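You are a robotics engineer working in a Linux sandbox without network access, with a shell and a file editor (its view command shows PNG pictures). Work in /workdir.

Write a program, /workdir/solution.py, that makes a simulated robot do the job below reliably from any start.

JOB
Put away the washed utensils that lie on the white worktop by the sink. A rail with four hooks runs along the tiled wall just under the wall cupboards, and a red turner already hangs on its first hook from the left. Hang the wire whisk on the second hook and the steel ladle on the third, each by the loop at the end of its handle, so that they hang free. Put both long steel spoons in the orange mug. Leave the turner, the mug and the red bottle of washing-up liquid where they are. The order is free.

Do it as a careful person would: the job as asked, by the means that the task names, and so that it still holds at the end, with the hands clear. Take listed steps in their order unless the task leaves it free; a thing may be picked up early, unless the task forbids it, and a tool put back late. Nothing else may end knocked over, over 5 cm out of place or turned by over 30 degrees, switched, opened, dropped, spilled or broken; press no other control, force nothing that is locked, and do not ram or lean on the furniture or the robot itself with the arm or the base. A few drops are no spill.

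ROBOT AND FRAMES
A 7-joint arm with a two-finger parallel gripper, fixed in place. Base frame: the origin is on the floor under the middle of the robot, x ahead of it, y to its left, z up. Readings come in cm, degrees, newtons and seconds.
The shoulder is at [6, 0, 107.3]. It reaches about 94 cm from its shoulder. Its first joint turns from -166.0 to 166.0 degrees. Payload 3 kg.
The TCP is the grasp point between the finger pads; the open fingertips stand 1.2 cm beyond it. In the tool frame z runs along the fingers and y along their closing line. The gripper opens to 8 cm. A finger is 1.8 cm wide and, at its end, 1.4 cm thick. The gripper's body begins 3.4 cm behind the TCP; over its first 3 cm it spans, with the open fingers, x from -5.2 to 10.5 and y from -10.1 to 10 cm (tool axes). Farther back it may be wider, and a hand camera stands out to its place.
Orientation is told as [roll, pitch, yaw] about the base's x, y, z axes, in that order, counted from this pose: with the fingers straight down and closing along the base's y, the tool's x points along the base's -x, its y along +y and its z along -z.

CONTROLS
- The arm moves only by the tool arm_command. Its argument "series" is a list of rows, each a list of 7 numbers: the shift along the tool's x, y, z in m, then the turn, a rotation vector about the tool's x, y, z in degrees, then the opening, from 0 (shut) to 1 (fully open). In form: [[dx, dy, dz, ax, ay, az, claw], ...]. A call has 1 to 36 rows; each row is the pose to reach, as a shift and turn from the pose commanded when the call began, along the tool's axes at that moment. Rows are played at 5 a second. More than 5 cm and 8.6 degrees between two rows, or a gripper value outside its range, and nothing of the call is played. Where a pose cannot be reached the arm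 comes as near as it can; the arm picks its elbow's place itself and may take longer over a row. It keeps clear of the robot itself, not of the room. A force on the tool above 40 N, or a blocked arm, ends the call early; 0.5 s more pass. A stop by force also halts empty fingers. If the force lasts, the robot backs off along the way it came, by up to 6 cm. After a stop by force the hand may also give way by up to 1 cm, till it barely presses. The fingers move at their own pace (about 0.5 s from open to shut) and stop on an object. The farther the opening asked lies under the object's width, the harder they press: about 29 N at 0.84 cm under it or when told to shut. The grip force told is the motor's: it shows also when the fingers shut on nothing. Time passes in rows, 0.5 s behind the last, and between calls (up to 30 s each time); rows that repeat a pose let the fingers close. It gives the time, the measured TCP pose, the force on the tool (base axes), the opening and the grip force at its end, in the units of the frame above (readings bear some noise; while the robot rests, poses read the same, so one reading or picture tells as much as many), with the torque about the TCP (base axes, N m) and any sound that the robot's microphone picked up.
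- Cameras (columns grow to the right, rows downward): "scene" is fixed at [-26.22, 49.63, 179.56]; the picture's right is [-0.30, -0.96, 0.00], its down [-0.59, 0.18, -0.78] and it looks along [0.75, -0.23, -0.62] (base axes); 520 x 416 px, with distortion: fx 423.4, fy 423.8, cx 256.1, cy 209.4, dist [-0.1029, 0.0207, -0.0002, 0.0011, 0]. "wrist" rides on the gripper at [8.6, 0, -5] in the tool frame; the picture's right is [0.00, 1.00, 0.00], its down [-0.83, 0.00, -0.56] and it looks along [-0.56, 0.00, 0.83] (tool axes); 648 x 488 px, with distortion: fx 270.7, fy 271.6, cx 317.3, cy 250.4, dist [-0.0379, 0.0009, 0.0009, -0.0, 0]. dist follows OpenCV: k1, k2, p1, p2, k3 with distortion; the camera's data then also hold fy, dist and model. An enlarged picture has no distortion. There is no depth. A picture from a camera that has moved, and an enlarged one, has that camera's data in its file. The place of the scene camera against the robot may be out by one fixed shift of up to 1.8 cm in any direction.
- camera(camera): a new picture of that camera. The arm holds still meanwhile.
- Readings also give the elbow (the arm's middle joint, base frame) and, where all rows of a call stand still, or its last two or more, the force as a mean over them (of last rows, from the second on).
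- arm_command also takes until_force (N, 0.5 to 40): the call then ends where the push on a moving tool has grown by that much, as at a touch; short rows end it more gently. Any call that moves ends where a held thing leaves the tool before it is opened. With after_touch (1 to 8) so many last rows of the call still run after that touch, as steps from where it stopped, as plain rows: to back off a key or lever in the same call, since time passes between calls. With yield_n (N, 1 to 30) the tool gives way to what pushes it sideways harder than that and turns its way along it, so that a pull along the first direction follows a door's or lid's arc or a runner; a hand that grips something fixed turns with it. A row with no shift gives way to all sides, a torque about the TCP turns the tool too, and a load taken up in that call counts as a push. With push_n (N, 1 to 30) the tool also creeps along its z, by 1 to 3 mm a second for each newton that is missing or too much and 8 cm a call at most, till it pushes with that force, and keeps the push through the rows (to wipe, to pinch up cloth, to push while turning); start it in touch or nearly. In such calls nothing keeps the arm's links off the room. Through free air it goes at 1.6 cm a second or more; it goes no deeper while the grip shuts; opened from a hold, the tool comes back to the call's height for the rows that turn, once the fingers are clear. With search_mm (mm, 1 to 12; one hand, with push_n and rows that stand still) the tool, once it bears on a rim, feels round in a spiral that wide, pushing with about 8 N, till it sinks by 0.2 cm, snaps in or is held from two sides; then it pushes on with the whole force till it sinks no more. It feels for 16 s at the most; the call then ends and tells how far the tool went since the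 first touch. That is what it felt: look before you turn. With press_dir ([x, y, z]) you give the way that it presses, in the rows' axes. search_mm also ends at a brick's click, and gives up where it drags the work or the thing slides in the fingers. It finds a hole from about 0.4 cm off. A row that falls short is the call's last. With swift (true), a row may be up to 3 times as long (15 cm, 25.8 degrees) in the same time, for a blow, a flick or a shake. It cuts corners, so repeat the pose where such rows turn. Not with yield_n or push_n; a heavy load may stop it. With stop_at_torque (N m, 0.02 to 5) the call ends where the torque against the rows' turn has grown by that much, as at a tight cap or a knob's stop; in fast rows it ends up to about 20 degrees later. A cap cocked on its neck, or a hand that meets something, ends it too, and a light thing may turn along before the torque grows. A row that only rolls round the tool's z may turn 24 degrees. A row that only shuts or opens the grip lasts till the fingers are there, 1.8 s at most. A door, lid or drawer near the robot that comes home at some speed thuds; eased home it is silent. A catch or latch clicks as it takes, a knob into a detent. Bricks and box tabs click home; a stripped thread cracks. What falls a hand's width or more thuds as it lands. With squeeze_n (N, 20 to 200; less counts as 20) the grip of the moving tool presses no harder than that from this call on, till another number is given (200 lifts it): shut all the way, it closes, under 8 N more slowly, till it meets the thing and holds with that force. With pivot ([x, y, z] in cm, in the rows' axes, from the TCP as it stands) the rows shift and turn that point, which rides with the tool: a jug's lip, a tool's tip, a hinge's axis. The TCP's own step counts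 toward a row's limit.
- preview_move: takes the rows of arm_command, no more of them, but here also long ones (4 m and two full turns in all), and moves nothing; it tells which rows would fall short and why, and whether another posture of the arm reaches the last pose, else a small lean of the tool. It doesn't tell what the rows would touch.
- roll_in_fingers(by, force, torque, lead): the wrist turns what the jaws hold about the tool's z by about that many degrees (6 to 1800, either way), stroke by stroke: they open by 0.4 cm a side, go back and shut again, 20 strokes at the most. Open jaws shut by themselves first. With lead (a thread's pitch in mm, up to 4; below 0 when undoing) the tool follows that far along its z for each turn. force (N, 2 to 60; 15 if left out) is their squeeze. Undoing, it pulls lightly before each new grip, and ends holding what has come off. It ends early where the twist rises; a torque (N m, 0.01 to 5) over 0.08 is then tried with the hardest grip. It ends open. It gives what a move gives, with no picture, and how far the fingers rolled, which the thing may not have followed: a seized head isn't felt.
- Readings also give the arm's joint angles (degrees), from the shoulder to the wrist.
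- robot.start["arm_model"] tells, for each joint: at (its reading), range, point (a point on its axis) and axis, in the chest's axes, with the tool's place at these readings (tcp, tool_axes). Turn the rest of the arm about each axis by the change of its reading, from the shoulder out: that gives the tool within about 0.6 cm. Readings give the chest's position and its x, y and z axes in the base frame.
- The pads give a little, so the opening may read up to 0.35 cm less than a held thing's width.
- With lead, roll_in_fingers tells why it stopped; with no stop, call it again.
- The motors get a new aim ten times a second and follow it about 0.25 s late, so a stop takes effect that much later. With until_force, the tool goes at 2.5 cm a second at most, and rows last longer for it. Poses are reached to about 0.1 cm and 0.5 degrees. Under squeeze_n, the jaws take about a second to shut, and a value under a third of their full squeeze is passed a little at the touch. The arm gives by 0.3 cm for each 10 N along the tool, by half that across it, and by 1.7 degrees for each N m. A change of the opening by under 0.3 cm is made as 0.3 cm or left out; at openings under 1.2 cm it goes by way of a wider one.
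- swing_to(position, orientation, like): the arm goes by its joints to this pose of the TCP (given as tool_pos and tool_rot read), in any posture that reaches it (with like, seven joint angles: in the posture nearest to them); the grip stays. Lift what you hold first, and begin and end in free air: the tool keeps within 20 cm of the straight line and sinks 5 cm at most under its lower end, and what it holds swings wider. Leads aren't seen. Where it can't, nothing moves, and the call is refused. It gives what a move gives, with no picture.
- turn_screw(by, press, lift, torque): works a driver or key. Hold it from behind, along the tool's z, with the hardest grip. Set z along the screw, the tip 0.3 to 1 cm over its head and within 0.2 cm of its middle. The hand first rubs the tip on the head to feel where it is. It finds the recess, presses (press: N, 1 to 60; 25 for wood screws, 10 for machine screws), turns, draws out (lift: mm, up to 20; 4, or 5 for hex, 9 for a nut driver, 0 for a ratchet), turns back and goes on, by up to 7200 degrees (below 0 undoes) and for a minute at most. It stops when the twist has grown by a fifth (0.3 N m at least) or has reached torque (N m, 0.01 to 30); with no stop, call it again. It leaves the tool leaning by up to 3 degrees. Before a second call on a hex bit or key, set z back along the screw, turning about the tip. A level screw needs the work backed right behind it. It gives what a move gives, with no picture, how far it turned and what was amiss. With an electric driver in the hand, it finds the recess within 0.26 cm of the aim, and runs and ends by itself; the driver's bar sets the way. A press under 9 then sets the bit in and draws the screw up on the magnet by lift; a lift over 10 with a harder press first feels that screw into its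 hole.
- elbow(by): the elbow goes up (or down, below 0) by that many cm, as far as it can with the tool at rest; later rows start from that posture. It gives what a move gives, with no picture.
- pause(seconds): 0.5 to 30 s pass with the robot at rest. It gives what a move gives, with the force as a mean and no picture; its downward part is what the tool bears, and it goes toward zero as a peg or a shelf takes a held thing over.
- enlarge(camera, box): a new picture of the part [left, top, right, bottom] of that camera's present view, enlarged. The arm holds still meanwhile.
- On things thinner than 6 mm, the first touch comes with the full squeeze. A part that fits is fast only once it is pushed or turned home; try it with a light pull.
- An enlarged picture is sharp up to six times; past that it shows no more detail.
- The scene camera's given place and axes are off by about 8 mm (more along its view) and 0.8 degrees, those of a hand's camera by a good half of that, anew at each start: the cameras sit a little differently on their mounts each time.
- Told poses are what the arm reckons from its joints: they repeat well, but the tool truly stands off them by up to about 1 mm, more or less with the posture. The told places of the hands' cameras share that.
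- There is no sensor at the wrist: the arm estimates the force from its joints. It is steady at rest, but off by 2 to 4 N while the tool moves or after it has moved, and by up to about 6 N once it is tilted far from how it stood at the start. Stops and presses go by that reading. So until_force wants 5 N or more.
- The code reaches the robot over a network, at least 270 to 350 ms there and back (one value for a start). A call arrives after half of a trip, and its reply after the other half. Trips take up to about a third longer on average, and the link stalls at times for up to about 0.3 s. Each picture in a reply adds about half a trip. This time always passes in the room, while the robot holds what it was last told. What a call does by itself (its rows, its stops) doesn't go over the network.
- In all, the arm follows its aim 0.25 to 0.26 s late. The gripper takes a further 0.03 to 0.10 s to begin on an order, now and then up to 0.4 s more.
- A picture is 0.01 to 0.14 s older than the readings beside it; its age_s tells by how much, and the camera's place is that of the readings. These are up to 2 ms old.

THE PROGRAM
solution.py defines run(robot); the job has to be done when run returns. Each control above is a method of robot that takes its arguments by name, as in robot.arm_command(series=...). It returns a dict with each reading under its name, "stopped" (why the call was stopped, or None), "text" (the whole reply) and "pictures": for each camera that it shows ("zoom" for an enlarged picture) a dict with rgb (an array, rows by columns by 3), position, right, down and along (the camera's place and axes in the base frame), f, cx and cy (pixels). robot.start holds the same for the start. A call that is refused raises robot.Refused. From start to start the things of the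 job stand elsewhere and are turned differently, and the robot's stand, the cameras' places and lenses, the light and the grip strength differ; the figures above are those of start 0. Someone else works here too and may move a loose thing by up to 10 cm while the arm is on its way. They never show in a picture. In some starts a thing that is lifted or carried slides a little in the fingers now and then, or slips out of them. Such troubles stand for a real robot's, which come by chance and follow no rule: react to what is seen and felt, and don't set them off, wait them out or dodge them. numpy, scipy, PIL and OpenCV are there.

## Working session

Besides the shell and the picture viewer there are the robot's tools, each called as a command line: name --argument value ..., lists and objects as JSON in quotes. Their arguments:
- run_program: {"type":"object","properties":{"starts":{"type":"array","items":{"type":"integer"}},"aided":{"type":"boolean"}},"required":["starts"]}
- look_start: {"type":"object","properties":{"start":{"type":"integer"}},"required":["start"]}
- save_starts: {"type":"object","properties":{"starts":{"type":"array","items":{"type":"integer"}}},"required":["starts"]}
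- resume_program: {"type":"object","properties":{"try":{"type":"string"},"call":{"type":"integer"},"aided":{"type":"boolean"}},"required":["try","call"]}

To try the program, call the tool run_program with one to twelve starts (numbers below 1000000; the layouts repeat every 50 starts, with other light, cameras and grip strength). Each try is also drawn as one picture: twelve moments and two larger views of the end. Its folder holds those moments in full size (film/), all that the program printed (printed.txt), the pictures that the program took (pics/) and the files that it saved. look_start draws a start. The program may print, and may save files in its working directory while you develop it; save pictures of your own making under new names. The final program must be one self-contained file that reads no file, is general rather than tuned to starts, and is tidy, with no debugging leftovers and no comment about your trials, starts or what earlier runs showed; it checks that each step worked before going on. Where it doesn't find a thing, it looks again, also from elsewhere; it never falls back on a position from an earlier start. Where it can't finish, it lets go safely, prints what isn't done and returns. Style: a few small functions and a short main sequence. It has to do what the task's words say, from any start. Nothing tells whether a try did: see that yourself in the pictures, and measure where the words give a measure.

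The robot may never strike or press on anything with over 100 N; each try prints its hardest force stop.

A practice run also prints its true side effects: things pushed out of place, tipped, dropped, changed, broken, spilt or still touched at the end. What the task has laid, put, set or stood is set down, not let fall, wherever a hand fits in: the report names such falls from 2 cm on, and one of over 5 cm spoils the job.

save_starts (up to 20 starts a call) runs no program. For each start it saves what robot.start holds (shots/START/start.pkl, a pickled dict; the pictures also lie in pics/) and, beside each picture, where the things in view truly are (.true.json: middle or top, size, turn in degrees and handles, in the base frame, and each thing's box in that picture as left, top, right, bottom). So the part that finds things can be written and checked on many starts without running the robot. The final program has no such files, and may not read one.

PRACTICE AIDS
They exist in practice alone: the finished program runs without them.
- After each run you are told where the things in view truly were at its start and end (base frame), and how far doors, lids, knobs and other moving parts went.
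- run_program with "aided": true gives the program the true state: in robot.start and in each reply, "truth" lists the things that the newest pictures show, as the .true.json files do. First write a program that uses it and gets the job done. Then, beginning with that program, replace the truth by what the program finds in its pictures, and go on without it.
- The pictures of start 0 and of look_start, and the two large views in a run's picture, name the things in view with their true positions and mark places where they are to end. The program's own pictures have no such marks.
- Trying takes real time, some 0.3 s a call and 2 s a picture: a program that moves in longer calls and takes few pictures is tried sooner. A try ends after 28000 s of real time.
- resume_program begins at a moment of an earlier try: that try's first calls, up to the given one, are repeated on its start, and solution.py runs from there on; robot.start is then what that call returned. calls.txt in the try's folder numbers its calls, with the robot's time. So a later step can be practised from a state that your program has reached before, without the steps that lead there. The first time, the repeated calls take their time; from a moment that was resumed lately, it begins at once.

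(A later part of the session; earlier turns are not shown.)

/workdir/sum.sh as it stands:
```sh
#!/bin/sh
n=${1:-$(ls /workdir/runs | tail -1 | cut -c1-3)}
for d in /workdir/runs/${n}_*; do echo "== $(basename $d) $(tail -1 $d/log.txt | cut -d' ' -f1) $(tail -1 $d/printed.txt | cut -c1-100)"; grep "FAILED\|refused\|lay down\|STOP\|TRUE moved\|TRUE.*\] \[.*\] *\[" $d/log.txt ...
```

```bash
cd /workdir; cat src/h_pick.py
```

```text
# ---------------------------------------------------------------- picking up, sliding and laying down

FINGERTIPS = np.array(list(itertools.product((-0.9, 0.9), (-1, 1), [1.2])))
LADLE_RIDGE = [(0, -0.1, 1.53), (0, 0, 1.73), (30, 1, 2.11), (54, 1.97, 2.47), (84, 3.34, 2.77),     # as the ladle rolls, how far aside
               (115, 4.99, 3.32), (150, 7.05, 3.43), (180, 8.73, 3.01)]                              # and up its handle's edge is


def grip(along, slant, roll=0.0, height=0.0, swivel=0.0):
    """The tool's pose on a handle, so far from its end, with the camera on the end's side."""
    return pose((-along, 0, height)) @ turn(Z, swivel) @ turn(X, 180 + roll) @ turn(Y, slant)


def grips(kind, place):
    """Ways to take a thing that lies in this pose, with their costs.  The ladle must be held where it balances."""
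    if kind is WHISK:
        roll = roll_of(place)
        return [(abs(along - 9) + abs(lean - roll - 5) / 5 - slant / 10, grip(along, slant, lean - roll))
                for along in (8, 9) for slant in (18, 26) for lean in range(-15, 16, 6)]
    if kind is LADLE:
        return [(cost + abs(swivel) / 5, grip(along, slant, 0, 0.12 + 0.043 * along, swivel)) for swivel in (-8, 0, 8)
                for cost, along, slant in ((0, 19.2, -3), (1, 19.2, -9), (1.5, 18.5, 0), (3, 19.2, -15), (3, 17.5, -3))]
    return [(abs(along - 5) / 3 + abs(swivel) / 10 - slant / 10, grip(along, slant - 1.2, 0, 0, swivel))
            for along in (2, 3, 4, 5, 6) for slant in (-3, -9) for swivel in (-15, 0, 15)]


def on_top(tool, kind):
    """The pose, raised till the fingertips just clear the worktop; for a flat spoon they press on it lightly."""
    lowest = carry(tool, FINGERTIPS * (1, kind.opening / 2 + 1.3, 1))[:, 2].min()
    return pose(max(0, WORKTOP + (-0.13 if kind is SPOON else 0.08) - lowest) * Z) @ tool


def overlooking(tool, place):
    """A pose above a grip from which the camera sees the handle up to its end."""
    return back(tool, 12) @ pose(max(0, between(tool, place)[0, 3] - 6) * X)


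def plan_grip(arm, name, place):
    """The handiest grip on a thing, as a pose on the thing, and the posture from which to come down to it."""
    kind = KINDS[name]
    place = level(place) @ LADLE.rests[0] if kind is LADLE else place
    costs, tools = zip(*[(cost, on_top(place @ hold, kind)) for cost, hold in grips(kind, place)])
    with arm.allowing(name):
        order = arm.ranked(tools, costs, kind.opening)
        ways = [[overlooking(tools[k], place), back(tools[k], 4), tools[k], pose(13 * Z) @ tools[k]] for k in order]
        number, joints = arm.plan(ways, kind.opening)
    return between(place, tools[order[number]]), joints


def can_grip(arm, name, place):
    with contextlib.suppress(Failed):
        return bool(plan_grip(arm, name, place))


def align_end(view, place, guess):
    """A spoon's pose, slid along the handle to where its end shows, or to where that was guessed if it is out of view."""
    along, slides = unit(place[:3, 0] * (1, 1, 0)), np.linspace(-4, 4, 321)
    poses = np.array([pose(along * (slide + along @ (guess - place)[:3, 3])) @ place for slide in slides])
    return poses[np.argmax(match([view], SPOON.outline[SPOON.outline[:, 0] == 0], poses, 1.1) - 0.1 * np.abs(slides))]


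def ladle_rest(view, place):
    """How far the ladle is rolled.  Its bowl tells, and if that is out of view the guess stands."""
    bowl = LADLE.outline[LADLE.outline[:, 0] < -23]
    if view.shows(carry(place, bowl[:, :3])) < 0.4:
        return between(level(place), place)
    found = np.array([settle(view, LADLE, level(place) @ rest, tries=3)[0] for rest in LADLE.rests])
    scores = match([view], np.vstack([LADLE.outline, bowl, bowl]), found, 1.1, slack=2)
    return LADLE.rests[np.argmax(scores - [abs(roll_of(rest)) / 2000 for rest in LADLE.rests])]


def look_closely(arm, name, place, again=False, least=0.5):
    """Where a thing lies now, as seen from here, after a guess.  Looking again, from nearer, only tells how far aside."""
    kind = KINDS[name]
    view = suited(arm.look(carry(place, kind.outline[:, :3]), 0.8 if again else 2), kind)
    if arm.holding:
        view.hide(carry_balls(arm.tool @ arm.held, KINDS[arm.holding].balls))
    found = settle(view, kind, level(place) @ (ladle_rest(view, place) if kind is LADLE and not again else kind.rests[0]),
                   (0, 0.4, 0, 0, 0, 0.4) if again else 1)[0]
    score = match([view], kind.outline, found[None], 1.1, slack=2)[0] / max(view.shows(carry(found, kind.outline[:, :3])), 0.25)
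    note("close", name, score, as_six(between(place, found)), roll_of(found), view.index)
    if score < least:
        raise Failed(f"the {name} is no longer where it was seen")
    if kind is SPOON:
        found = align_end(view, found, place)
        note("end", between(place, found)[0, 3], view.shows(carry(found, [1.5 * X])))
    arm.clutter[name] = carry_balls(found, kind.balls)
    return found @ turn(X, roll_of(place)) if kind is WHISK else found


def find_loop(arm, place):
    """The whisk's pose with its loop in the x-z plane, from a look at the loop from each side."""
    views = []
    for side in (-1, 1):
        look_down(arm, place[:3, 3], 20, carry(place, (-3, side * 11, 0)) * (1, 1, 0) - place[:3, 3] * (1, 1, 0))
        with contextlib.suppress(Failed):              # if the whisk is gone, no loop will be found
            place = look_closely(arm, "whisk", place)
        views.append(arm.look(carry(place, [(0.5, 0, 0), (-3, 0, 0)]), 1.5))
    place = fit(views, WHISK_LOOP, place, (0.2, 0.15, 0.15, 20, 0.5, 1), 2, tries=2)[0]
    place, score = likeliest(fit(views, WHISK_LOOP, place @ turn(X, roll), (0.1, 0.05, 0.05, 10, 0.3, 0.5), 1.5, tries=1) for roll in range(0, 180, 36))
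    note("loop", score, place[:3, 3], roll_of(place), view_ids(views))
    if score < 0.3:
        raise Failed("the whisk's loop can't be made out")
    return place @ turn(X, 180 * (place[2, 2] < 0))


def check_grip(arm, name):
    if abs(arm.width - KINDS[name].width) > 0.4:
        raise Failed(f"the {name} is not between the fingers")


def end_shift(view, held):
    """How far along its handle the held whisk has slid, and how clearly the domed end of that shows."""
    slides = np.linspace(-3, 3, 301)
    scores = match([view], WHISK_END, np.array([held @ pose(slide * X) for slide in slides]), 1.2, 1, 3)
    best = np.argmax(scores - 0.05 * np.abs(slides))
    return slides[best], scores[best]


def see_held(arm):
    """Bring the held thing's pose up to date."""
    name, held, kind = arm.holding, arm.held, KINDS[arm.holding]
    check_grip(arm, name)
    view = arm.look(carry(arm.tool @ held, [*kind.shown[:, :3], *[X] * (kind is WHISK)]), 1).in_hand()
    facing = held @ turn(X, np.degrees(np.arctan(held[1, 2] / held[1, 1])))
    pinch = facing @ pose(np.linalg.inv(facing)[:3, 3])
    found, score = fit([view], moved(between(pinch, facing), kind.shown), pinch, kind.play, 1.2, flipped=1, toll=0.01)
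    held = found @ between(pinch, held)
    note("held", name, score, as_six(between(pinch, found)), arm.width, view.index)
    if kind is WHISK:
        shift, score = end_shift(view, found @ between(pinch, facing))
        held = held @ pose(shift * X)
        note("bar", shift, score)
    if score > 0.3:
        take_hold(arm, name, held)
    elif not view.dark:
        raise Failed(f"the {name} has shifted in the fingers")


def take_hold(arm, name, held):
    balls = KINDS[name].balls
    arm.holding, arm.held, arm.load = name, held, carry_balls(held, balls[balls[:, 0] < -5])


def right_ladle(arm, place):
    """Roll the ladle back towards lying on its handle: the shut fingertips press on the upper edge of that and draw it aside.

    From far over it is only rolled to its last stop but one, for it easily goes too far."""
    side, roll = np.sign(roll_of(place)), abs(roll_of(place))
    stages = [(side * aside, WORKTOP + height) for angle, aside, height in LADLE_RIDGE if 30 * (roll > 45) <= angle < roll + 1][::-1]
    path = np.array([stages[0] + np.array((0, 8)), stages[0] + np.array((0, 1)), *stages])
    ridge = level(place @ pose((-9, side * 0.69, 0.97))) @ pose((path[0, 0] - 0.3 * side) * Y)
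    ways = [[ridge @ pose((0, -aside, height)) @ grip(0, -4, swivel=swivel) @ pose(-1.2 * Z) for aside, height in path]
            for swivel in (0, -15, 15, -30, 30)]
    with arm.allowing("ladle"):
        number, joints = arm.plan(ways, 0, 12)
    arm.travel(joints)
    arm.move(openings=(0, 0))
    arm.approach(ways[number][1])
    arm.move(*ways[number][2:], step=0.12, until_force=16)
    note("righted", roll_of(place), arm.reading["ft_force"], arm.reading["stopped"], (arm.tool - ways[number][-1])[:3, 3])
    arm.move(pose(Z) @ arm.aim, step=0.2)
    arm.move(back(arm.aim, 11), openings=[8])
    return level(place) @ pose(0.6 * (path[0, 0] - path[-1, 0]) * Y) @ LADLE.rests[0]


def free_slides(arm, name, place):
    """The three best ways to slide a thing past nothing to where it can be gripped, each as a row of moves.  A spoon can't be turned."""
    kind, upright = KINDS[name], level(place) @ KINDS[name].rests[0]
    middle = pose(carry(place, kind.balls[:, :3].mean(0)))
    sixes = np.array([(*length * turn(Z, direction)[:3, 0], 0, 0, yaw) for length in (3, 6, 9, 12, 16, 22) for direction in range(0, 360, 20)
                      for yaw in ([0] if kind is SPOON else range(-90, 91, 30))])
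    slides = np.array([middle @ nudges(np.linspace(0 * six, six, 12)) @ np.linalg.inv(middle) for six in sixes])
    with arm.allowing(name):
        gaps = np.array([arm.gap(placed(slide @ place, kind.balls), FURNITURE[2:]) for slide in slides])
        costs = np.linalg.norm(sixes / (15, 15, 15, 90, 90, 90), axis=1) + 6 * np.exp(-gaps[:, -1] / 4) * (kind is LADLE)
        order = arm.ranked(slides[:, -1] @ upright @ min(grips(kind, upright), key=lambda one: one[0])[1], costs, kind.opening)
    good = (slides[k] for k in order if gaps[k].min() > min(gaps[k, 0] - 0.1, 1)
            and on_worktop(carry(slides[k, -1] @ place, kind.balls[:, :3]), 5 * (kind is LADLE)) and can_grip(arm, name, slides[k, -1] @ place))
    return list(itertools.islice(good, 3))


def touches(kind):
    """Ways to get hold of a thing to slide it: the cost, a point on the thing, and the tool's pose as seen from there."""
    if kind is SPOON:
        return [(abs(along - 12) / 12 + abs(slant) / 40 + abs(np.sin(np.radians(2 * yaw))) / 3, (-along, 0, -0.22),
                 grip(0, slant, swivel=yaw) @ pose((0.9 * np.sign(slant), 0, -1.2)))
                for along in (3, 6, 9, 12, 14, BOWL) for yaw in range(0, 360, 15) for slant in (-20, 0, 20)]
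    return [((19 - along) / 4 + abs(slant) / 30, (-along, 0, 0.87 * (kind is LADLE)), grip(0, slant, height=-0.8, swivel=yaw))
            for along in range(4, 20 if kind is LADLE else 11, 3) for yaw in (0, 180) for slant in range(-45, 46, 15)]


def slide_clear(arm, name, place):
    """Slide a thing to where it can be gripped, a spoon under the shut fingertips, anything else between them; gives its pose there."""
    kind, opening = KINDS[name], 4 * (KINDS[name] is not SPOON)
    tool_at = lambda place, point, hold: on_top(pose(carry(place, point), level(place)[:3, :3]) @ hold, kind)
    costs, tools = map(np.array, zip(*[(cost, tool_at(place, *touch)) for cost, *touch in touches(kind)]))
    clear, slides = gap_to_balls(placed(tools, HAND_BALLS), carry_balls(place, kind.balls)) > 0, free_slides(arm, name, place)
    with arm.allowing(name):
        options = [(slide, k) for slide in slides for k in arm.ranked(tools, costs, opening)[:60] if clear[k]]
        number, joints = arm.plan([[back(tools[k], 12), *slide @ tools[k]] for slide, k in options], opening, 12)
    slide, k = options[number]
    note("slide", name, as_six(between(level(place), level(slide[-1] @ place))), touches(kind)[k][1], as_six(touches(kind)[k][2]), number)
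    arm.travel(joints)
    place = look_closely(arm, name, place)
    tool = tool_at(place, *touches(kind)[k][1:])
    arm.move(openings=[opening] * 2)
    arm.approach(back(tool, 1.5))
    arm.move(tool, step=0.3, until_force=16)
    if opening:
        arm.move(pose(0.1 * Z) @ arm.aim, openings=(0, 0))
        arm.move(*pose(3 * Z) @ slide @ arm.aim, step=0.4, swivel=2, until_force=14)
        arm.move(pose(((tool - arm.aim)[2, 3] + 0.5) * Z) @ arm.aim, step=0.3, until_force=10)
    elif not arm.reading["stopped"]:
        arm.move(slide[-1] @ tool, step=0.25, until_force=14)
    note("slid", arm.reading["ft_force"], arm.reading["stopped"], arm.width)
    place = level(arm.tool @ np.linalg.inv(tool) @ place) @ between(level(place), place)
    arm.clutter[name] = carry_balls(place, kind.balls)
    arm.move(openings=[opening] * 2)
    arm.move(back(arm.aim, 12), step=2, openings=[8])
    return place


def come_over(arm, name, place):
    """Bring the hand over a thing; gives where that lies now, and the grip as a pose on it."""
    for attempt in range(6):
        hold, joints = plan_grip(arm, name, place)
        arm.travel(joints)
        place = look_closely(arm, name, place)
        if name != "ladle" or abs(roll_of(place)) < 15:
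            return place, hold
        balls = arm.clutter[name]
        with arm.allowing(name):
            can_roll = on_worktop(balls[:, :3], 2) and (attempt or arm.gap(balls, FURNITURE[2:]) > 6)
        place = right_ladle(arm, place) if can_roll else slide_clear(arm, name, place)
    raise Failed("the ladle will not lie on its handle")


def close_on(arm, name, place):
    """Shut the fingers on a thing that lies on the worktop; gives its pose in the tool's frame."""
    kind = KINDS[name]
    place, hold = come_over(arm, name, place)
    arm.opening = kind.opening
    arm.approach(back(on_top(place @ hold, kind), 4))
    place = look_closely(arm, name, place, again=True)
    tool = on_top(place @ hold, kind)
    arm.move(*[back(tool, distance) for distance in (4, 0.6, 0.4, 0.3, 0.2, 0.1, 0)], step=0.7, until_force=10)
    note("down", as_six(between(tool, arm.tool)), arm.reading["ft_force"], arm.reading["stopped"])
    if np.linalg.norm(between(tool, arm.tool)[:3, 3]) > 0.5:
        raise Failed(f"the fingers met something on their way to the {name}")
    with contextlib.suppress(Failed):                  # fingers that rub on the worktop can jolt the arm to a stop
        arm.move(openings=[0])
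    arm.move(openings=(0, 0))
    note("grip", arm.width, arm.reading["grip_force"])
    check_grip(arm, name)
    held = between(arm.tool, place)
    held = turn(Z, -heading(held[:3, 0])) @ held
    held[1, 3] = 0
    return held


def pick(arm, name, place):
    """Take a thing off the worktop."""
    if name == "whisk":
        place = find_loop(arm, place)
    take_hold(arm, name, close_on(arm, name, place))
    del arm.clutter[name]
    arm.move(pose(2 * Z) @ arm.aim, step=0.7)
    arm.move(pose(11 * Z) @ arm.aim, step=2)
    see_held(arm)


def lay_down(arm, doubt):
    """Lay the held thing on a free part of the worktop, with room for it to have slid by that share of the way to its end."""
    name, kind = arm.holding, KINDS[arm.holding]
    balls = np.vstack([kind.balls, kind.balls + (doubt * np.linalg.inv(arm.held)[0, 3], 0, 0, 0)])
    arm.load, middle = carry_balls(arm.held, balls[balls[:, 0] < -5]), pose(-balls[:, 0].min() / 2 * X)
    rests = [kind.rests[0] @ turn(X, roll) for roll in range(-90, 90, 6)] if kind is WHISK else kind.rests[:1]
    options = [(np.hypot(x + 35, y + 26) / 10 + abs(yaw) / 90 + abs(roll_of(rest)) / 6, pose((x, y, 0)) @ turn(Z, yaw) @ middle @ rest)
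               for x in range(-45, -24, 4) for y in range(-56, -13, 5) for yaw in range(-135, 181, 45) for rest in rests]
    costs, places = zip(*[(cost, place) for cost, place in options if on_worktop(carry(place, balls[:, :3]), 4)])
    tools = [on_top(arm.tool_for(place), kind) for place in places]
    costs = costs + 8 * np.exp(-arm.gap(placed(np.array(places), balls), FURNITURE[2:]) / 3)
    order = [k for k in arm.ranked(tools, costs, kind.opening) if tools[k][2, 2] < -0.5]
    number, joints = arm.plan([[pose(13 * Z) @ tools[k], tools[k]] for k in order], kind.opening, 11)
    note("lay down", name, doubt, as_six(places[order[number]]))
    arm.travel(joints)
    arm.move(tools[order[number]], step=0.4, until_force=12)
    arm.clutter[name] = carry_balls(places[order[number]], balls)
    arm.release([kind.opening] * 3, 11)


def free_hand(arm):
    """Lay down what the hand may hold, or else draw it clear of things."""
    arm.move(openings=[arm.opening] * 2)
    if arm.holding and arm.width > 0.12:
        try:
            lay_down(arm, 1)
        except Failed:
            lay_down(arm, 0)
    elif arm.opening < 7.5:
        arm.holding, arm.load = None, NO_BALLS
        rooms = arm.hand_room(np.array([back(arm.aim, distance) for distance in range(9)]))
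        arm.release([min(8, arm.width + 1.2)] * 2, np.minimum(rooms, 3).argmax() if arm.aim[2, 3] > OVER_THINGS else 9)
```

```bash
cd /workdir; cat src/i_hang.py src/j_mug.py src/k_job.py; cat dev/dbg.py
```

```text
# ---------------------------------------------------------------- hanging

SEAT = 142.3                                           # the height of a hook's wire at its lowest
HOOKS = {"whisk": 0, "ladle": -10, "nothing": -20}
HOOK_WIRE = np.array([(-1.4, 0, 1.9), (-1.4, 0, 0.6), (-1.2, 0, 0.2), (-0.75, 0, 0), (0.75, 0, 0), (1.2, 0, 0.2), (1.4, 0, 0.6), (1.4, 0, 4)])
HOOK_OUTLINE = rod(*np.c_[HOOK_WIRE, np.full(8, 0.19)], spacing=0.1)
LEAD_IN = np.array([pose((-21 - 0.8 * k, -8 - 2.4 * k, -2 - 2 * k)) for k in range(7)])        # the way up to a hook, backwards
HOOK_BALLS = {f"hook for {name}": np.c_[HOOK_WIRE + (0, y, SEAT), np.full(8, 0.3)] for name, y in HOOKS.items()}


def attitude(twist, rise, roll, swing=0):
    """A thing turned from lying with its end towards the wall.  At a roll of 90 the hand is on its right."""
    return turn(Z, twist) @ turn(Y, -rise) @ turn(X, roll) @ turn(Y, -swing)


def hanging(name, side):
    """The pose in which a thing hangs on its hook, with its upper side to the right (1) or to the left (-1)."""
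    return attitude(0, 90, side * 90, 10) @ pose(-0.55 * X) if name == "ladle" else pose(-0.2 * Z) @ attitude(0, 90, side * 90)


def find_hook(arm, name):
    """The pose of a thing's hook, from a look at it from each side, and from farther off too if it is not plain."""
    hook, views = pose((0, HOOKS[name], SEAT)), []
    for ahead, below, least in ((14, 3, 0.45), (26, 8, 0.35)):
        for side in (1, -1):
            arm.face(hook[:3, 3] + Z, [carry(hook, (-ahead - more, side * 13, -below)) for more in (0, 3, 7, 12)])
            views.append(arm.look(carry(hook, HOOK_WIRE), 2))
        found, score = fit(views, HOOK_OUTLINE, hook, (0.5, 0.5, 0.2, 0, 0, 0), 1.5, flipped=1)
        note("hook", name, score, found[:3, 3], view_ids(views))
        if score > least:
            return found
    raise Failed(f"the hook for the {name} can't be made out")


def plan_hanging(arm, hook, way_in, entries, exits):
    """The best attitudes in which to hang the held thing and to let go of it, and the posture to come from.

    way_in gives the thing's poses for an entry attitude; entries and exits are lists of costs and attitudes."""
    tool = lambda T: arm.tool_for(hook @ T)
    with arm.allowing(f"hook for {arm.holding}"):
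        ins = arm.ranked([tool(way_in(turned)[-3]) for _, turned in entries], np.array([cost for cost, _ in entries]))
        outs = arm.ranked([tool(pose(-0.4 * X) @ turned) for _, turned in exits], np.array([cost for cost, _ in exits]))
        pairs = [(entries[ins[i]][1], exits[outs[j]][1]) for i, j in sorted(np.ndindex(min(len(ins), 30), min(len(outs), 30)), key=sum)]
        pairs = [(entry, leaving) for entry, leaving in pairs if entry[:3, 2] @ leaving[:3, 2] > 0]
        ways = ([LEAD_IN[0] @ way_in(entry)[0], *way_in(entry), pose(-0.4 * X) @ leaving] for entry, leaving in pairs)
        number, joints = arm.plan(([*map(tool, way)] for way in ways), 8, 6)
    note("plan", number, [np.round(as_six(T)[3:]) for T in pairs[number]], joints)
    return *pairs[number], joints


def come_to_hook(arm, hook, way_in, entries, exits):
    """Bring the held thing before its hook; gives its attitudes for hanging.

    It is turned low over the worktop, for what falls into the sink is lost, and again if it tips in the fingers meanwhile."""
    for _ in range(3):
        held = arm.held
        entry, leaving, joints = plan_hanging(arm, hook, way_in, entries, exits)
        near = arm.tool_for(hook @ way_in(entry)[0])
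        count, joints = arm.go_along(joints, LEAD_IN @ near)
        note("lead", count)
        arm.travel(joints)
        see_held(arm)
        if np.linalg.norm(as_six(between(held, arm.held))[3:]) < 7:
            break
    arm.move(*(LEAD_IN @ near)[:count][::-1], near)
    return entry, leaving


def whisk_way(entry):
    """The loop's way: to under the hook's tip, round it in front, over it and down."""
    outwards = -unit(entry[:3, 0] * (1, 1, 0))
    return [pose(HOOK_WIRE[0] + out * outwards + up * Z) @ entry
            for out, up in ((4, -4), (0, -4), (2, -3.5), (2, 0.7), (0, 0.7), (0, 0.4), (0, -0.9))]


def lower_loop(arm, hook, over, threaded):
    """Lower the whisk's loop, here and there, till a tug tells that the hook's tip is in it; gives the hook's pose as felt."""
    sight = unit((hook @ over - arm.tool @ arm.lens)[:3, 3] * (1, 1, 0))      # along it the loop's place is least sure
    for aside in (-0.1, -0.4, 0.2, -0.7, 0.5, -1, 0.8, -1.3):
        see_held(arm)
        guess = pose(aside * sight) @ hook
        arm.move(arm.tool_for(guess @ over))
        arm.move(arm.tool_for(guess @ threaded), step=0.15, until_force=10)
        note("lowered", aside, (arm.tool @ arm.held)[:3, 3] - hook[:3, 3], arm.reading["ft_force"], arm.reading["stopped"])
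        if not arm.reading["stopped"] and (arm.tool @ arm.held - guess @ threaded)[2, 3] < 0.3:
            arm.move(arm.tool_for(guess @ threaded @ pose(-1.3 * X)), step=0.1, until_force=10)
            note("tug", (arm.tool @ arm.held)[:3, 3] - hook[:3, 3], arm.reading["ft_force"], arm.reading["stopped"])
            if arm.reading["stopped"]:
                return pose(0.8 * aside * sight) @ hook
        arm.move(pose(1.8 * Z) @ arm.aim, step=0.5)
    raise Failed("the whisk's loop would not go over its hook")


def thread_whisk(arm, hook):
    """Bring the whisk's loop over the hook's tip; gives the tool's way to swing it down."""
    entries = [((rise / 15) ** 2 + (roll / 15) ** 2 + abs(twist - 30) / 60, attitude(twist, rise, -90 - roll))
               for twist in (15, 30, 45, 60) for rise in (5, 10, 15, 20, 24) for roll in range(-10, 31, 5)]
    exits = [((90 - rise) / 6 + (twist / 30) ** 2 + (swing / 15) ** 2, attitude(twist, rise, -90, swing))
             for twist in (20, 30, 40) for rise in range(35, 76, 5) for swing in (-10, 0, 10, 20)]
    entry, leaving = come_to_hook(arm, hook, whisk_way, entries, exits)
    tool = lambda T: arm.tool_for(hook @ T)
    near, under, *around, over, _, threaded = whisk_way(entry)
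    views = []
    for way in ([under], around, [over]):
        arm.move(*map(tool, way), step=1.5)
        views.append(arm.look(carry(hook, HOOK_WIRE[:5]), 0.8))
        views[-1].hide(carry_balls(arm.tool @ arm.held, ball_row((-1.3, 0, 0, 0.6), (-8, 0, 0, 0.6), 12)))
    seen, score = fit(views, HOOK_OUTLINE[HOOK_OUTLINE[:, 0] < 0.5], hook, (0.2, 0.2, 0.1, 0, 0, 0), 1.5, flipped=1)
    note("hook again", score, seen[:3, 3] - hook[:3, 3], view_ids(views))
    hook = seen if score > 0.35 else hook
    with arm.leaving_by(*map(tool, (over, *around[::-1], near))):
        hook = lower_loop(arm, hook, over, threaded)
    swing = [entry @ nudge(as_six(between(entry, leaving)) * share) for share in np.linspace(0, 1, 9)]
    bend = [(-1.4, 0, 1)] + [(-0.75 - 0.65 * np.cos(angle), 0, 0.65 - 0.65 * np.sin(angle)) for angle in np.radians(np.linspace(10, 75, 8))]
    return [tool(pose(point) @ turned) for point, turned in zip(bend, swing)]


def ladle_way(entry, aside=0.0, lean=0.35):
    """From the front to above the hook, sideways till the handle leans on the wire, and down along it."""
    def leaning(x, z, press):
        place = pose((x + aside, 0, z)) @ entry @ pose(-0.75 * X)
        return pose((carry(np.linalg.inv(place), (-1, 0, 0.7))[2] - 0.56 - press) / entry[1, 2] * Y) @ place
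    ahead, high = 1.35 * entry[0, 0] - 0.9, 3.7 * entry[2, 0] + 1.65 + lean     # here the bent end clears the hook's tip and the handle does not
    return [leaning(*step) for step in ((-5, high, -1.8), (ahead, high, -1.8), (ahead, high, lean - 0.5),
                                        (ahead, high - 0.5, lean), (0.2, 2.2, lean), (0, -2.2, lean))]


def ladle_is_seated(arm, hook):
    """Whether the ladle's bent end is down in the hook, and not on its tip."""
    with contextlib.suppress(Failed):
        see_held(arm)
    place = between(hook, arm.tool @ arm.held)
    note("seated", carry(place, 0.75 * X), carry(np.linalg.inv(place), HOOK_WIRE[0]))
    return carry(place, 0.75 * X)[2] < 1.2 + place[0, 0] and abs(carry(np.linalg.inv(place), HOOK_WIRE[0])[1]) > 1.05


def thread_ladle(arm, hook):
    """Lower the ladle's bent end over the hook till the hook bears it; gives the tool's way to swing it down."""
    entries = [((90 - rise) / 10 + (twist / 10) ** 2 + ((swing - 10) / 20) ** 2, attitude(side * twist, rise, side * 90, swing))
               for side in (1, -1) for twist in (0, -6, -12) for rise in range(45, 81, 5) for swing in (0, 10, 20, 30)]
    exits = [((90 - rise) / 10 + (twist / 20) ** 2 + ((swing - 10) / 10) ** 2, attitude(side * twist, rise, side * 90, swing))
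             for side in (1, -1) for twist in (0, -10, -20, -30) for rise in range(40, 81, 5) for swing in (5, 10, 15, 20)]
    entry, leaving = come_to_hook(arm, hook, ladle_way, entries, exits)
    tool = lambda T: arm.tool_for(hook @ T)
    for aside, lean in ((0, 0.35), (0.3, 1.1), (0, -0.2), (-0.4, 0.7)):
        see_held(arm)
        *over, funnel, low = map(tool, ladle_way(entry, aside, lean))
        with arm.leaving_by(over[0]):
            arm.move(*over, step=0.7)
        arm.move(funnel, low, step=0.15, until_force=10)
        note("lowered", aside, carry(between(hook, arm.tool @ arm.held), 0.75 * X), arm.reading["ft_force"], bool(arm.reading["stopped"]), "expected", 0.19 + 1.02 * entry[0, 0])
        if arm.reading["stopped"] and ladle_is_seated(arm, hook):
            arch = carry(between(hook, arm.tool @ arm.held), 0.75 * X) + 0.2 * Z
            return [tool(pose(arch) @ T @ pose(-0.75 * X)) for T in [entry, *glide(entry, leaving, 1, 3)]]
        arm.move(*over[::-1], step=0.7)
    raise Failed("the ladle would not catch on its hook")


def hang(arm, hook):
    """Hang the held thing on its hook and take the hand away."""
    name = arm.holding
    way = (thread_whisk if name == "whisk" else thread_ladle)(arm, hook)
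    with contextlib.suppress(Failed):                  # on the hook as it is, it may as well swing down by itself
        arm.move(*way, step=0.5, swivel=4)
    note("swung", arm.reading["ft_force"], arm.reading["stopped"])
    arm.clutter[name] = carry_balls(hook @ hanging(name, -np.sign((arm.tool @ arm.held)[1, 2])), KINDS[name].balls)
    arm.release([*np.arange(arm.width + 0.3, 8, 0.35), 8], 6)


def see_hanging(arm, name):
    """Whether a thing hangs on its hook, by a look from the left or else from the right."""
    kind, hook = KINDS[name], pose((0, HOOKS[name], SEAT))
    places = np.array([hook @ hanging(name, side) for side in (1, -1)])
    for aside in (10, -10):
        arm.face(carry(hook, -12 * Z), [carry(hook, (-ahead, aside, -12)) for ahead in (30, 35, 40)])
        view = arm.look(placed(places, kind.balls)[..., :3].reshape(-1, 3), 5)
        score = max(fit([view], kind.outline, place, (0.3, 0.5, 0.5, 0, 2, 2), flipped=1)[1] for place in places)
        note("hangs", name, score, view.index)
        if score > 0.45:
            return True
    return False


# ---------------------------------------------------------------- standing a spoon in the mug

MUG_DEPTH = 8.7
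STICKING_OUT = SPOON.outline[SPOON.outline[:, 0] > -14]


def mug_way(mug, held, direction, lean, roll):
    """The tool's way with a spoon: where the camera sees the mug, over its rim, inside it and at its floor."""
    above, inside, bottom = [pose(mug[:3, 3]) @ turn(Z, direction) @ pose((-aside * lean / 24, 0, height)) @ attitude(0, 90 - lean, roll)
                             @ pose(BOWL * X) @ np.linalg.inv(held) for aside, height in ((0.3, 4.5), (0.5, -2), (0.8, 2.4 - MUG_DEPTH))]
    looking = pose(mug[:3, 3]) @ turn(Z, heading(above[:3, 2])) @ pose((-13, 0, 16)) @ attitude(0, 35, 180)
    return [looking, above, inside, bottom]


def plan_standing(arm, mug, towards):
    """The best attitude in which to put a spoon into the mug, to lean about the way wished, and the posture to begin in."""
    options = list(itertools.product(range(0, 360, 15), (6, 15, 24, 30), (0, -30, 30, -60, 60, -90, 90, -135, 135, 180)))
    ways = [mug_way(mug, arm.held, *option) for option in options]
    outwards = unit(mug[:3, 3] - carry(arm.base, SHOULDER))
    costs = np.array([abs(lean - 24) / 10 + abs(roll) / 60 - way[1][:3, 2] @ outwards for (_, lean, roll), way in zip(options, ways)])
    costs += [(((direction - heading(towards) + 180) % 360 - 180) / 50) ** 2 for direction, _, _ in options]
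    costs += gap_to_boxes(placed(np.array([leaning_in(mug, option[0], 36) for option in options]), SPOON.balls), FURNITURE[2:]) < 0.5
    costs += [np.clip(FRONT + 8 - carry(way[0] @ arm.held, -12 * X)[0], 0, 10) / 4 for way in ways]        # it is not to be held over the floor
    order = arm.emptied().ranked([way[3] for way in ways], costs, 3)
    order = [k for k in order if arm.gap(placed(np.array([ways[k][0], *glide(*ways[k][:2], 4, 15)]), arm.load)).min() > 0.5]
    number, joints = arm.emptied().plan([ways[k] for k in order], 3, 6)
    note("mug plan", options[order[number]], number, joints)
    return options[order[number]], joints


def leaning_in(mug, direction, lean):
    """The pose of a spoon that stands in the mug and leans on its rim."""
    return pose(mug[:3, 3]) @ turn(Z, direction) @ pose(3.4 * X) @ attitude(0, 90 - lean, 0) @ pose((20.9 - MUG_DEPTH / np.cos(np.radians(lean))) * X)


def stand_in_mug(arm, mug, towards):
    """Lower the held spoon into the mug and take the hand away; gives the poses of the mug and the spoon."""
    name = arm.holding
    option, joints = plan_standing(arm, mug, towards)
    arm.travel(joints)
    see_held(arm)
    mug = look_closely(arm, "mug", mug)
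    looking, above, inside, bottom = mug_way(mug, arm.held, *option)
    arm.move(above)
    for aside in (0, 0.8, -0.8):
        shift = pose(aside * turn(Z, option[0])[:3, 1])
        arm.move(shift @ inside, shift @ bottom, step=0.4, until_force=10)
        note("lowered", aside, (arm.tool - bottom)[2, 3], arm.reading["ft_force"], arm.reading["stopped"], arm.width)
        if (arm.tool - bottom)[2, 3] < 2.5:
            break
        arm.move(pose(2 * Z) @ arm.aim, step=0.7)
    else:
        arm.move(above, looking, step=1.5)
        raise Failed(f"the {name} would not go into the mug")
    check_grip(arm, name)
    place = leaning_in(mug, option[0], 36)
    arm.clutter[name] = carry_balls(place, SPOON.balls)
    arm.release([1.7] * 4, 6)                          # a finger that opens wider can pin the spoon to the rim
    return mug, place


def see_standing(arm, mug):
    """The pose of a spoon that stands in the mug, if one is seen there from above or else from a side."""
    poses = np.array([leaning_in(mug, direction, lean) for direction in range(0, 360, 2) for lean in (28, 32, 36, 40)])
    for aside in (0, 10):
        look_down(arm, mug[:3, 3], 38, aside * Y)
        view = arm.look(mug[:3, 3] + 4 * Z, 10)
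        guess = poses[match([view], STICKING_OUT, poses, 1.5, 1, 6).argmax()]
        place, score = fit([view], STICKING_OUT, guess, (0.3, 0.4, 0.3, 0, 2, 2), flipped=1, toll=0.01)
        note("stands", score, heading(place[:3, 0]), as_six(between(guess, place)), view.index)
        if score > 0.5:
            return place
    return None


# ---------------------------------------------------------------- the job

ROUNDS = 24


def put_on_hook(arm, name, places, stowed):
    hook = find_hook(arm, name)
    pick(arm, name, places.pop(name))
    stowed[name] = hook
    hang(arm, hook)
    if not see_hanging(arm, name):
        raise Failed(f"the {name} is not on its hook")


def put_in_mug(arm, name, places, stowed):
    """The spoon is to lean beside the other if that stands in the mug already, and else out of the way to it."""
    if "mug" not in places:
        raise Failed("the mug was not seen")
    pick(arm, name, places.pop(name))
    other = JOB[2] if name == JOB[3] else JOB[3]
    towards = stowed[other][:3, 0] if other in stowed else (places["mug"] - places.get(other, arm.base))[:3, 3]
    places["mug"], stowed[name] = stand_in_mug(arm, places["mug"], towards)
    place = see_standing(arm, places["mug"])
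    if place is None:
        raise Failed(f"the {name} is not in the mug")
    stowed[name], arm.clutter[name] = place, carry_balls(place, SPOON.balls)


def take_stock(arm, stowed, stations):
    """Gives the poses of what lies on the worktop.  What lies there, or is not seen in its place, is no longer stowed."""
    for name in [name for name in stowed if name in HOOKS and not see_hanging(arm, name)]:
        del stowed[name]
    places = survey(arm, stowed, stations)
    spoons = [name for name in stowed if name not in HOOKS]
    standing = any(name not in places for name in spoons) and "mug" in places and see_standing(arm, places["mug"]) is not None
    for name in spoons:
        if name in places or not standing:
            del stowed[name]
    return places


def work_through(arm, places, stowed, tries):
    """Put away what lies about.  What has failed often comes last, and what is hemmed in comes after what is not."""
    while names := [name for name in JOB if name in places]:
        name = min(names, key=lambda name: (tries[name] // 3, not can_grip(arm, name, places[name])))
        tries[name] += 1
        if not can_grip(arm, name, places[name]):
            places[name] = slide_clear(arm, name, places[name])
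        (put_on_hook if name in HOOKS else put_in_mug)(arm, name, places, stowed)


def run(robot):
    arm, stowed, tries, idle = Arm(robot), {}, collections.Counter(), 0
    for number in range(1, ROUNDS + 1):
        try:
            if not arm.clutter:
                get_bearings(arm)
                arm.clutter.update(HOOK_BALLS)
            free_hand(arm)
            places = take_stock(arm, stowed, SURVEYS[(number - 1) % 2])
            idle = 0 if any(name in places for name in JOB) else idle + 1
            if len(stowed) == len(JOB) or idle == 4 or number == ROUNDS:
                break
            work_through(arm, places, stowed, tries)
        except (Failed, robot.Refused) as trouble:
            note("FAILED", trouble)
            print("Trouble:", trouble)
    left = [name for name in JOB if name not in stowed]
    print("Not put away: " + ", ".join(left) if left else "All is put away.")

import pickle, time
np.set_printoptions(precision=2,suppress=True,linewidth=200)
_N=[0]; TAG=['']
_vinit=View.__init__
def _view_init(self,arm,picture):
    _vinit(self,arm,picture)
    p=dict(picture); p['rgb']=cv2.imencode('.png',np.ascontiguousarray(picture['rgb']))[1]
    r={k:v for k,v in arm.reading.items() if k not in('pictures',)}
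    if _N[0]==0:
        s=dict(arm.robot.start); s['pictures']={'wrist':dict(s['pictures']['wrist'])}; pickle.dump(s,open('start.pkl','wb'))
    import sys
    f=sys._getframe(1); names=[]
    while f is not None and len(names)<3:
        if f.f_code.co_name not in('look','<listcomp>','<genexpr>','_w'): names.append(f.f_code.co_name)
        f=f.f_back
    self.index=_N[0]
    pickle.dump(dict(pic=p,reading=r,base=arm.base,mount=arm.mount,tag=TAG[0] or names[0]),open('view%03d.pkl'%_N[0],'wb')); _N[0]+=1
View.__init__=_view_init
_T0=time.time(); _ARM=[None]
_ainit=Arm.__init__
def _arm_init(self,robot): _ainit(self,robot); _ARM[0]=self
Arm.__init__=_arm_init
def note(*a):
    import sys
    f=lambda x: '%.2f'%x if isinstance(x,(float,np.floating)) else str(x)
    with open('log.txt','a') as o: o.write('[%.0f/%.0f] '%(_ARM[0].reading['time_s'],time.time()-_T0)+' '.join(map(f,a))+'\n')
def view_ids(views): return [v.index for v in views]
_FITS=[]; _fit=fit
def fit(views,outline,start,*a,**k):
    T,sc=_fit(views,outline,start,*a,**k)
    import sys
    pickle.dump(dict(ids=view_ids(views),riding=views[0].riding,outline=outline,start=start,T=T,score=sc,base=_ARM[0].base,mount=_ARM[0].mount,by=sys._getframe(1).f_code.co_name,a=a,k=k),open('fits.pkl','ab'))
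    return T,sc
def truth_of(name):
    for t in _ARM[0].reading.get('truth',[]):
        if name.split()[-1] in t['name']: note('   truth',t['name'],carry(_ARM[0].base,t.get('centre',t.get('top'))),t['yaw'],t.get('tilt'))
_arr=Arm.arrived; _LAST={}
def _arrived(self,told,may_stop=False):
    import sys
    r=self.reading; f=sys._getframe(1)
    while f.f_code.co_name in('approach','move','swing','travel','<genexpr>','release','face','look_down','_arrived'): f=f.f_back
    who=f.f_code.co_name
    pickle.dump(dict(who=who,base=self.base,told=told,holding=self.holding,held=self.held,**{k:v for k,v in r.items() if k not in('pictures','text')}),open('calls.pkl','ab'))
    if r['stopped'] and (not may_stop or 'as much as was asked' not in r['stopped']): note('STOP',who,r['stopped'][:90],r['ft_force'],self.joints)
    ts=[t for t in r.get('truth',[]) if 'centre' in t]
    if self.holding:
        Ti=np.linalg.inv(self.measured()); c=[np.r_[carry(Ti,t['centre']),carry(Ti,t['handles'][0]) if t.get('handles') else []] for t in ts if self.holding.split()[-1] in t['name']]
        if c:
            c=min(c,key=lambda p:np.linalg.norm(p[:3])); l=_LAST.get('held')
            if l is None or len(l)!=len(c) or np.abs(c-l).max()>.28: note('   TRUE in hand',who,c,'' if l is None or len(l)!=len(c) else c-l); _LAST['held']=c
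    else: _LAST.pop('held',None)
    for t in ts:
        if any(w in t['name'] for w in('spoon','whisk','ladle')): continue
        l=_LAST.setdefault(t['name'],(np.array(t['centre']),t.get('yaw',0)))
        if .35<np.abs(t['centre']-l[0]).max()<15 and sum(u['name']==t['name'] for u in ts)==1: note('   TRUE moved',who,t['name'],t['centre']-l[0]); _LAST[t['name']]=(np.array(t['centre']),t.get('yaw',0))
    return _arr(self,told,may_stop)
Arm.arrived=_arrived
```

```bash
cd /workdir; ./sum.sh 053 | cut -c1-170; grep -n "seated\|lowered\|FAILED\|TRUE in hand\|swung\|held ladle" runs/053_start136/log.txt | cut -c1-200
```

```text
== 053_start134 [532/1097] All is put away.
== 053_start136 [1310/2285] All is put away.
[287/608] STOP pick stopped in row 5: the held thing left the tool; the commanded pose is now the measured one [-0.1, -1.3, -0.7] [  53.1  -26.6   14.5  151.5    7.1   52
[287/608] FAILED the arm stopped: stopped in row 5: the held thing left the tool; the commanded pose is now the measured one
[483/958] FAILED the ladle is not between the fingers
[484/960] lay down ladle 1 [ -1.77 -16.    92.6    0.    -5.3    0.  ]
[539/1101] STOP lay_down stopped in row 19: the held thing left the tool; the commanded pose is now the measured on [0.1, -2.9, -1.8] [  60.    18.5    7.5  106.3    0.  
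[818/1512] FAILED the ladle will not lie on its handle
== 053_start138 [1775/3098] All is put away.
[148/376] STOP pick stopped in row 3: the held thing left the tool; the commanded pose is now the measured one [-0.6, 0.2, 0.3] [ 112.7  -18.1  -55.3  158.2  -56.4   14.5
[148/376] FAILED the arm stopped: stopped in row 3: the held thing left the tool; the commanded pose is now the measured one
[291/605] STOP pick stopped in row 6: the held thing left the tool; the commanded pose is now the measured one [-0.8, 0.8, 0.5] [  56.5  -27.2   10.2  153.    20.3   36.4
[291/605] FAILED the arm stopped: stopped in row 6: the held thing left the tool; the commanded pose is now the measured one
[645/1246] FAILED the ladle would not catch on its hook
[646/1249] lay down ladle 1 [ -1.77 -16.    92.6    0.    -5.3    0.  ]
[877/1652] STOP pick stopped in row 5: the held thing left the tool; the commanded pose is now the measured one [0.4, 0.3, 0.3] [  48.1    3.9   10.5  120.3   -1.6   53.6
[877/1652] FAILED the arm stopped: stopped in row 5: the held thing left the tool; the commanded pose is now the measured one
[1013/1860] STOP pick stopped in row 6: the held thing left the tool; the commanded pose is now the measured one [0.6, 0.9, 0.2] [  58.5    4.9   -0.3  115.6   -0.6   57.
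[1013/1860] FAILED the arm stopped: stopped in row 6: the held thing left the tool; the commanded pose is now the measured one
[1404/2498] FAILED the ladle is not between the fingers
[1405/2501] lay down ladle 1 [-16.6   -9.6   92.6    2.08  -5.02  44.97]
[1445/2593] STOP lay_down the held thing left the tool; the commanded pose is now the measured one [1.2, 0.8, 0.7] [ -21.3   28.    83.6  108.4    4.1  102.6 -101. ]
[1445/2594] lay down ladle 0 [-23.34 -26.    92.6    0.    -5.3    0.  ]
== 053_start150 [606/1171] All is put away.
== 053_start151 [812/1509] All is put away.
[236/558] FAILED the ladle is no longer where it was seen
[484/991] STOP pick stopped in row 3: the held thing left the tool; the commanded pose is now the measured one [-1.6, -0.1, 0.3] [ 63.   -2.  -17.2 142.1  -9.1  40.8 105.
[484/991] FAILED the arm stopped: stopped in row 3: the held thing left the tool; the commanded pose is now the measured one
[626/1221] STOP close_on stopped in row 1: the force on the tool passed its limit at 40 N (the readings are from af [-1.1, -0.5, 1.3] [ 30.3 -25.1  11.5 169.1  -0.3  35.7
[629/1226] STOP pick stopped in row 3: the held thing left the tool; the commanded pose is now the measured one [-0.2, -1.1, 0.3] [ 30.8 -28.7  11.2 168.2   0.4  40.2  92
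[629/1226] FAILED the arm stopped: stopped in row 3: the held thing left the tool; the commanded pose is now the measured one
== 053_start152 [588/1049] All is put away.
[496/888]    TRUE moved stand_in_mug mug [-0.4  0.   0. ]
[500/894]    TRUE moved stand_in_mug mug [-0.7  1.5  0.4]
[502/899]    TRUE moved see_standing mug [ 0.3 -1.4 -0.4]
== 053_start153 [574/1113] All is put away.
== 053_start154 [571/1120] All is put away.
== 053_start155 [1083/2005] All is put away.
[263/632] FAILED the whisk's loop would not go over its hook
[264/637] lay down whisk 1 [ -7.91 -16.    91.98   0.     4.1    0.  ]
[675/1342] STOP close_on stopped in row 1: the force on the tool passed its limit at 40 N (the readings are from af [1.1, 0.9, 1.6] [ 35.  -15.7  -4.1 161.4 -11.1  33.5  
[685/1361] FAILED the second spoon has shifted in the fingers
[687/1364] lay down second spoon 1 [-24.45 -21.    91.3    0.     1.2    0.  ]
[700/1391] STOP lay_down the held thing left the tool; the commanded pose is now the measured one [0.1, 1.7, 0.5] [ 32.6 -43.7   4.5 153.2  -4.7  74.9   4.2]
[700/1392] lay down second spoon 0 [-22.92 -21.    91.3    0.     1.2    0.  ]
== 053_start156 [576/1179] All is put away.
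== 053_start168 [773/1392] All is put away.
[378/757] STOP stand_in_mug the held thing left the tool; the commanded pose is now the measured one [0.3, 1.0, 0.8] [ 35.5   3.3  16.5 117.8   0.2  53.3 -47.8]
[378/757] FAILED the arm stopped: the held thing left the tool; the commanded pose is now the measured one
[460/900] STOP pick stopped in row 4: the held thing left the tool; the commanded pose is now the measured one [-0.2, -0.2, 0.2] [ 35.1  10.4  15.4 118.    1.   48.1 -42.
[460/900] FAILED the arm stopped: stopped in row 4: the held thing left the tool; the commanded pose is now the measured one
== 053_start170 [570/1110] All is put away.
16:[175/414]    TRUE in hand pick [-4.12  0.03 -2.73  2.83 -0.13  1.45] 
21:[190/446]    TRUE in hand come_to_hook [-4.23  0.04 -2.45  2.85  0.14  1.58] [-0.11  0.01  0.28  0.02  0.27  0.13]
27:[206/483] lowered -0.10 [-1.5   0.08  1.05] [-0.4, -1.8, -3.8] None
29:[212/496] swung [-0.8, 1.3, -3.8] None
30:[217/504]    TRUE in hand hang [-2.72 -4.44 -3.94  3.25 -1.9   0.85] [ 1.51 -4.48 -1.5   0.4  -2.04 -0.72]
37:[285/605]    TRUE in hand pick [ 4.66 -0.16 -2.88 10.13 -0.1   0.05] 
39:[287/608]    TRUE in hand pick [ 5.11  0.08  7.98 10.59  0.14 10.89] [ 0.45  0.25 10.86  0.45  0.25 10.85]
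40:[287/608] FAILED the arm stopped: stopped in row 5: the held thing left the tool; the commanded pose is now the measured one
51:[430/844]    TRUE in hand pick [ 4.5  -0.18 -2.82 10.05 -0.02  0.  ] 
52:[432/850] held ladle 1.07 [-0.   -0.09 -0.01  0.   -1.04  0.5 ] 1.12 34
55:[462/916] held ladle 0.95 [-0.    0.22 -0.04  0.    0.43 -0.25] 1.12 35
56:[466/923]    TRUE in hand come_to_hook [ 4.15 -0.08 -2.98  9.84 -0.1  -0.44] [-0.35  0.1  -0.15 -0.21 -0.08 -0.44]
57:[466/925] held ladle 0.95 [ 0.    0.06  0.04 -0.   -3.23 -0.33] 1.12 36
58:[470/933]    TRUE in hand thread_ladle [ 3.76 -0.02 -3.14  9.53 -0.09 -0.91] [-0.4   0.06 -0.16 -0.31  0.01 -0.47]
59:[477/946] lowered 0 [0.08 0.76 1.44] [1.4, 2.2, -1.4] True expected 0.45
60:[477/948] held ladle 0.75 [-0.   -0.01 -0.21  0.   -4.06 -0.04] 1.12 37
61:[477/948] seated [-0.01 -0.44  1.49] [ 0.76  1.49 -0.29]
62:[483/958]    TRUE in hand thread_ladle [-10.76   0.25  -0.37  -4.76   0.03   1.31] [-14.52   0.28   2.77 -14.29   0.12   2.22]
63:[483/958] FAILED the ladle is not between the fingers
65:[518/1058]    TRUE in hand lay_down [-10.79  -0.07  -0.71  -4.96   0.01   1.18] [-0.03 -0.32 -0.35 -0.2  -0.03 -0.14]
66:[527/1076]    TRUE in hand lay_down [-11.    -0.03   0.08  -4.95   0.01   1.49] [-0.21  0.03  0.79  0.01  0.    0.32]
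67:[529/1079]    TRUE in hand lay_down [-3.87 -0.02 10.7   0.01 -0.06  5.83] [ 7.14  0.01 10.61  4.96 -0.07  4.33]
68:[532/1086]    TRUE in hand lay_down [-5.82 -0.33  9.47 -1.09 -0.15  5.46] [-1.96 -0.31 -1.23 -1.11 -0.09 -0.37]
69:[533/1089]    TRUE in hand lay_down [-7.9  -0.89  7.33 -2.25 -0.3   4.74] [-2.07 -0.56 -2.14 -1.16 -0.15 -0.72]
70:[535/1092]    TRUE in hand lay_down [-9.04 -1.21  5.21 -2.99 -0.42  3.92] [-1.15 -0.32 -2.12 -0.74 -0.12 -0.82]
72:[539/1101]    TRUE in hand lay_down [-8.36 -2.74  4.1  -2.57 -1.24  5.84] [ 0.69 -1.54 -1.11  0.42 -0.82  1.92]
94:[818/1512] FAILED the ladle will not lie on its handle
111:[941/1711]    TRUE in hand pick [-5.67  0.04  1.49] 
112:[943/1715]    TRUE in hand pick [-5.47 -0.01  2.39] [ 0.2  -0.05  0.9 ]
115:[948/1727]    TRUE in hand stand_in_mug [-5.27  0.09  2.8 ] [0.2  0.09 0.42]
118:[961/1753] lowered 0 0.23 [1.7, -2.0, 1.2] stopped in row 28: the force on the tool changed by as much as was asked; the commanded pose now lies on the row's line, as far along as the tool got 0.7
130:[1022/1843]    TRUE in hand pick [-5.06  0.04  1.51] 
135:[1049/1897]    TRUE in hand stand_in_mug [-4.16 -0.03  2.64] [ 0.91 -0.07  1.13]
136:[1049/1897] lowered 0 0.03 [-0.9, -0.9, 0.1] None 0.77
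137:[1051/1900]    TRUE in hand stand_in_mug [-5.41 -0.26  2.79] [-1.26 -0.22  0.15]
148:[1171/2067]    TRUE in hand pick [ 4.71 -0.73 -2.86 10.19 -0.31 -0.05] 
149:[1173/2072] held ladle 0.97 [-0.   -0.11  0.2   0.    1.18  0.95] 1.10 79
152:[1201/2124] held ladle 0.79 [-0.    0.21 -0.31  0.    0.39  0.23] 1.10 80
153:[1206/2131]    TRUE in hand come_to_hook [ 4.38 -0.54 -2.9  10.03 -0.25 -0.4 ] [-0.33  0.19 -0.04 -0.16  0.06 -0.36]
154:[1206/2133] held ladle 0.80 [ 0.    0.02  0.01  0.   -4.25 -0.88] 1.10 81
155:[1218/2151] lowered 0 [0.07 0.74 1.02] [0.8, -0.9, -0.5] True expected 0.54
156:[1218/2152] held ladle 0.74 [-0.   -0.01 -0.05 -0.   -1.74  0.29] 1.12 82
157:[1218/2152] seated [-0.01  0.18  1.08] [1.07 1.58 0.18]
158:[1222/2160]    TRUE in hand hang [ 4.25 -0.54 -3.09  9.96 -0.27 -0.72] [-0.12  0.   -0.19 -0.08 -0.02 -0.32]
159:[1222/2160] swung [0.1, 2.4, -2.1] None
160:[1228/2168]    TRUE in hand hang [ 4.3   3.09 -3.57  9.91  1.61 -1.22] [ 0.04  3.63 -0.48 -0.04  1.88 -0.5 ]
```

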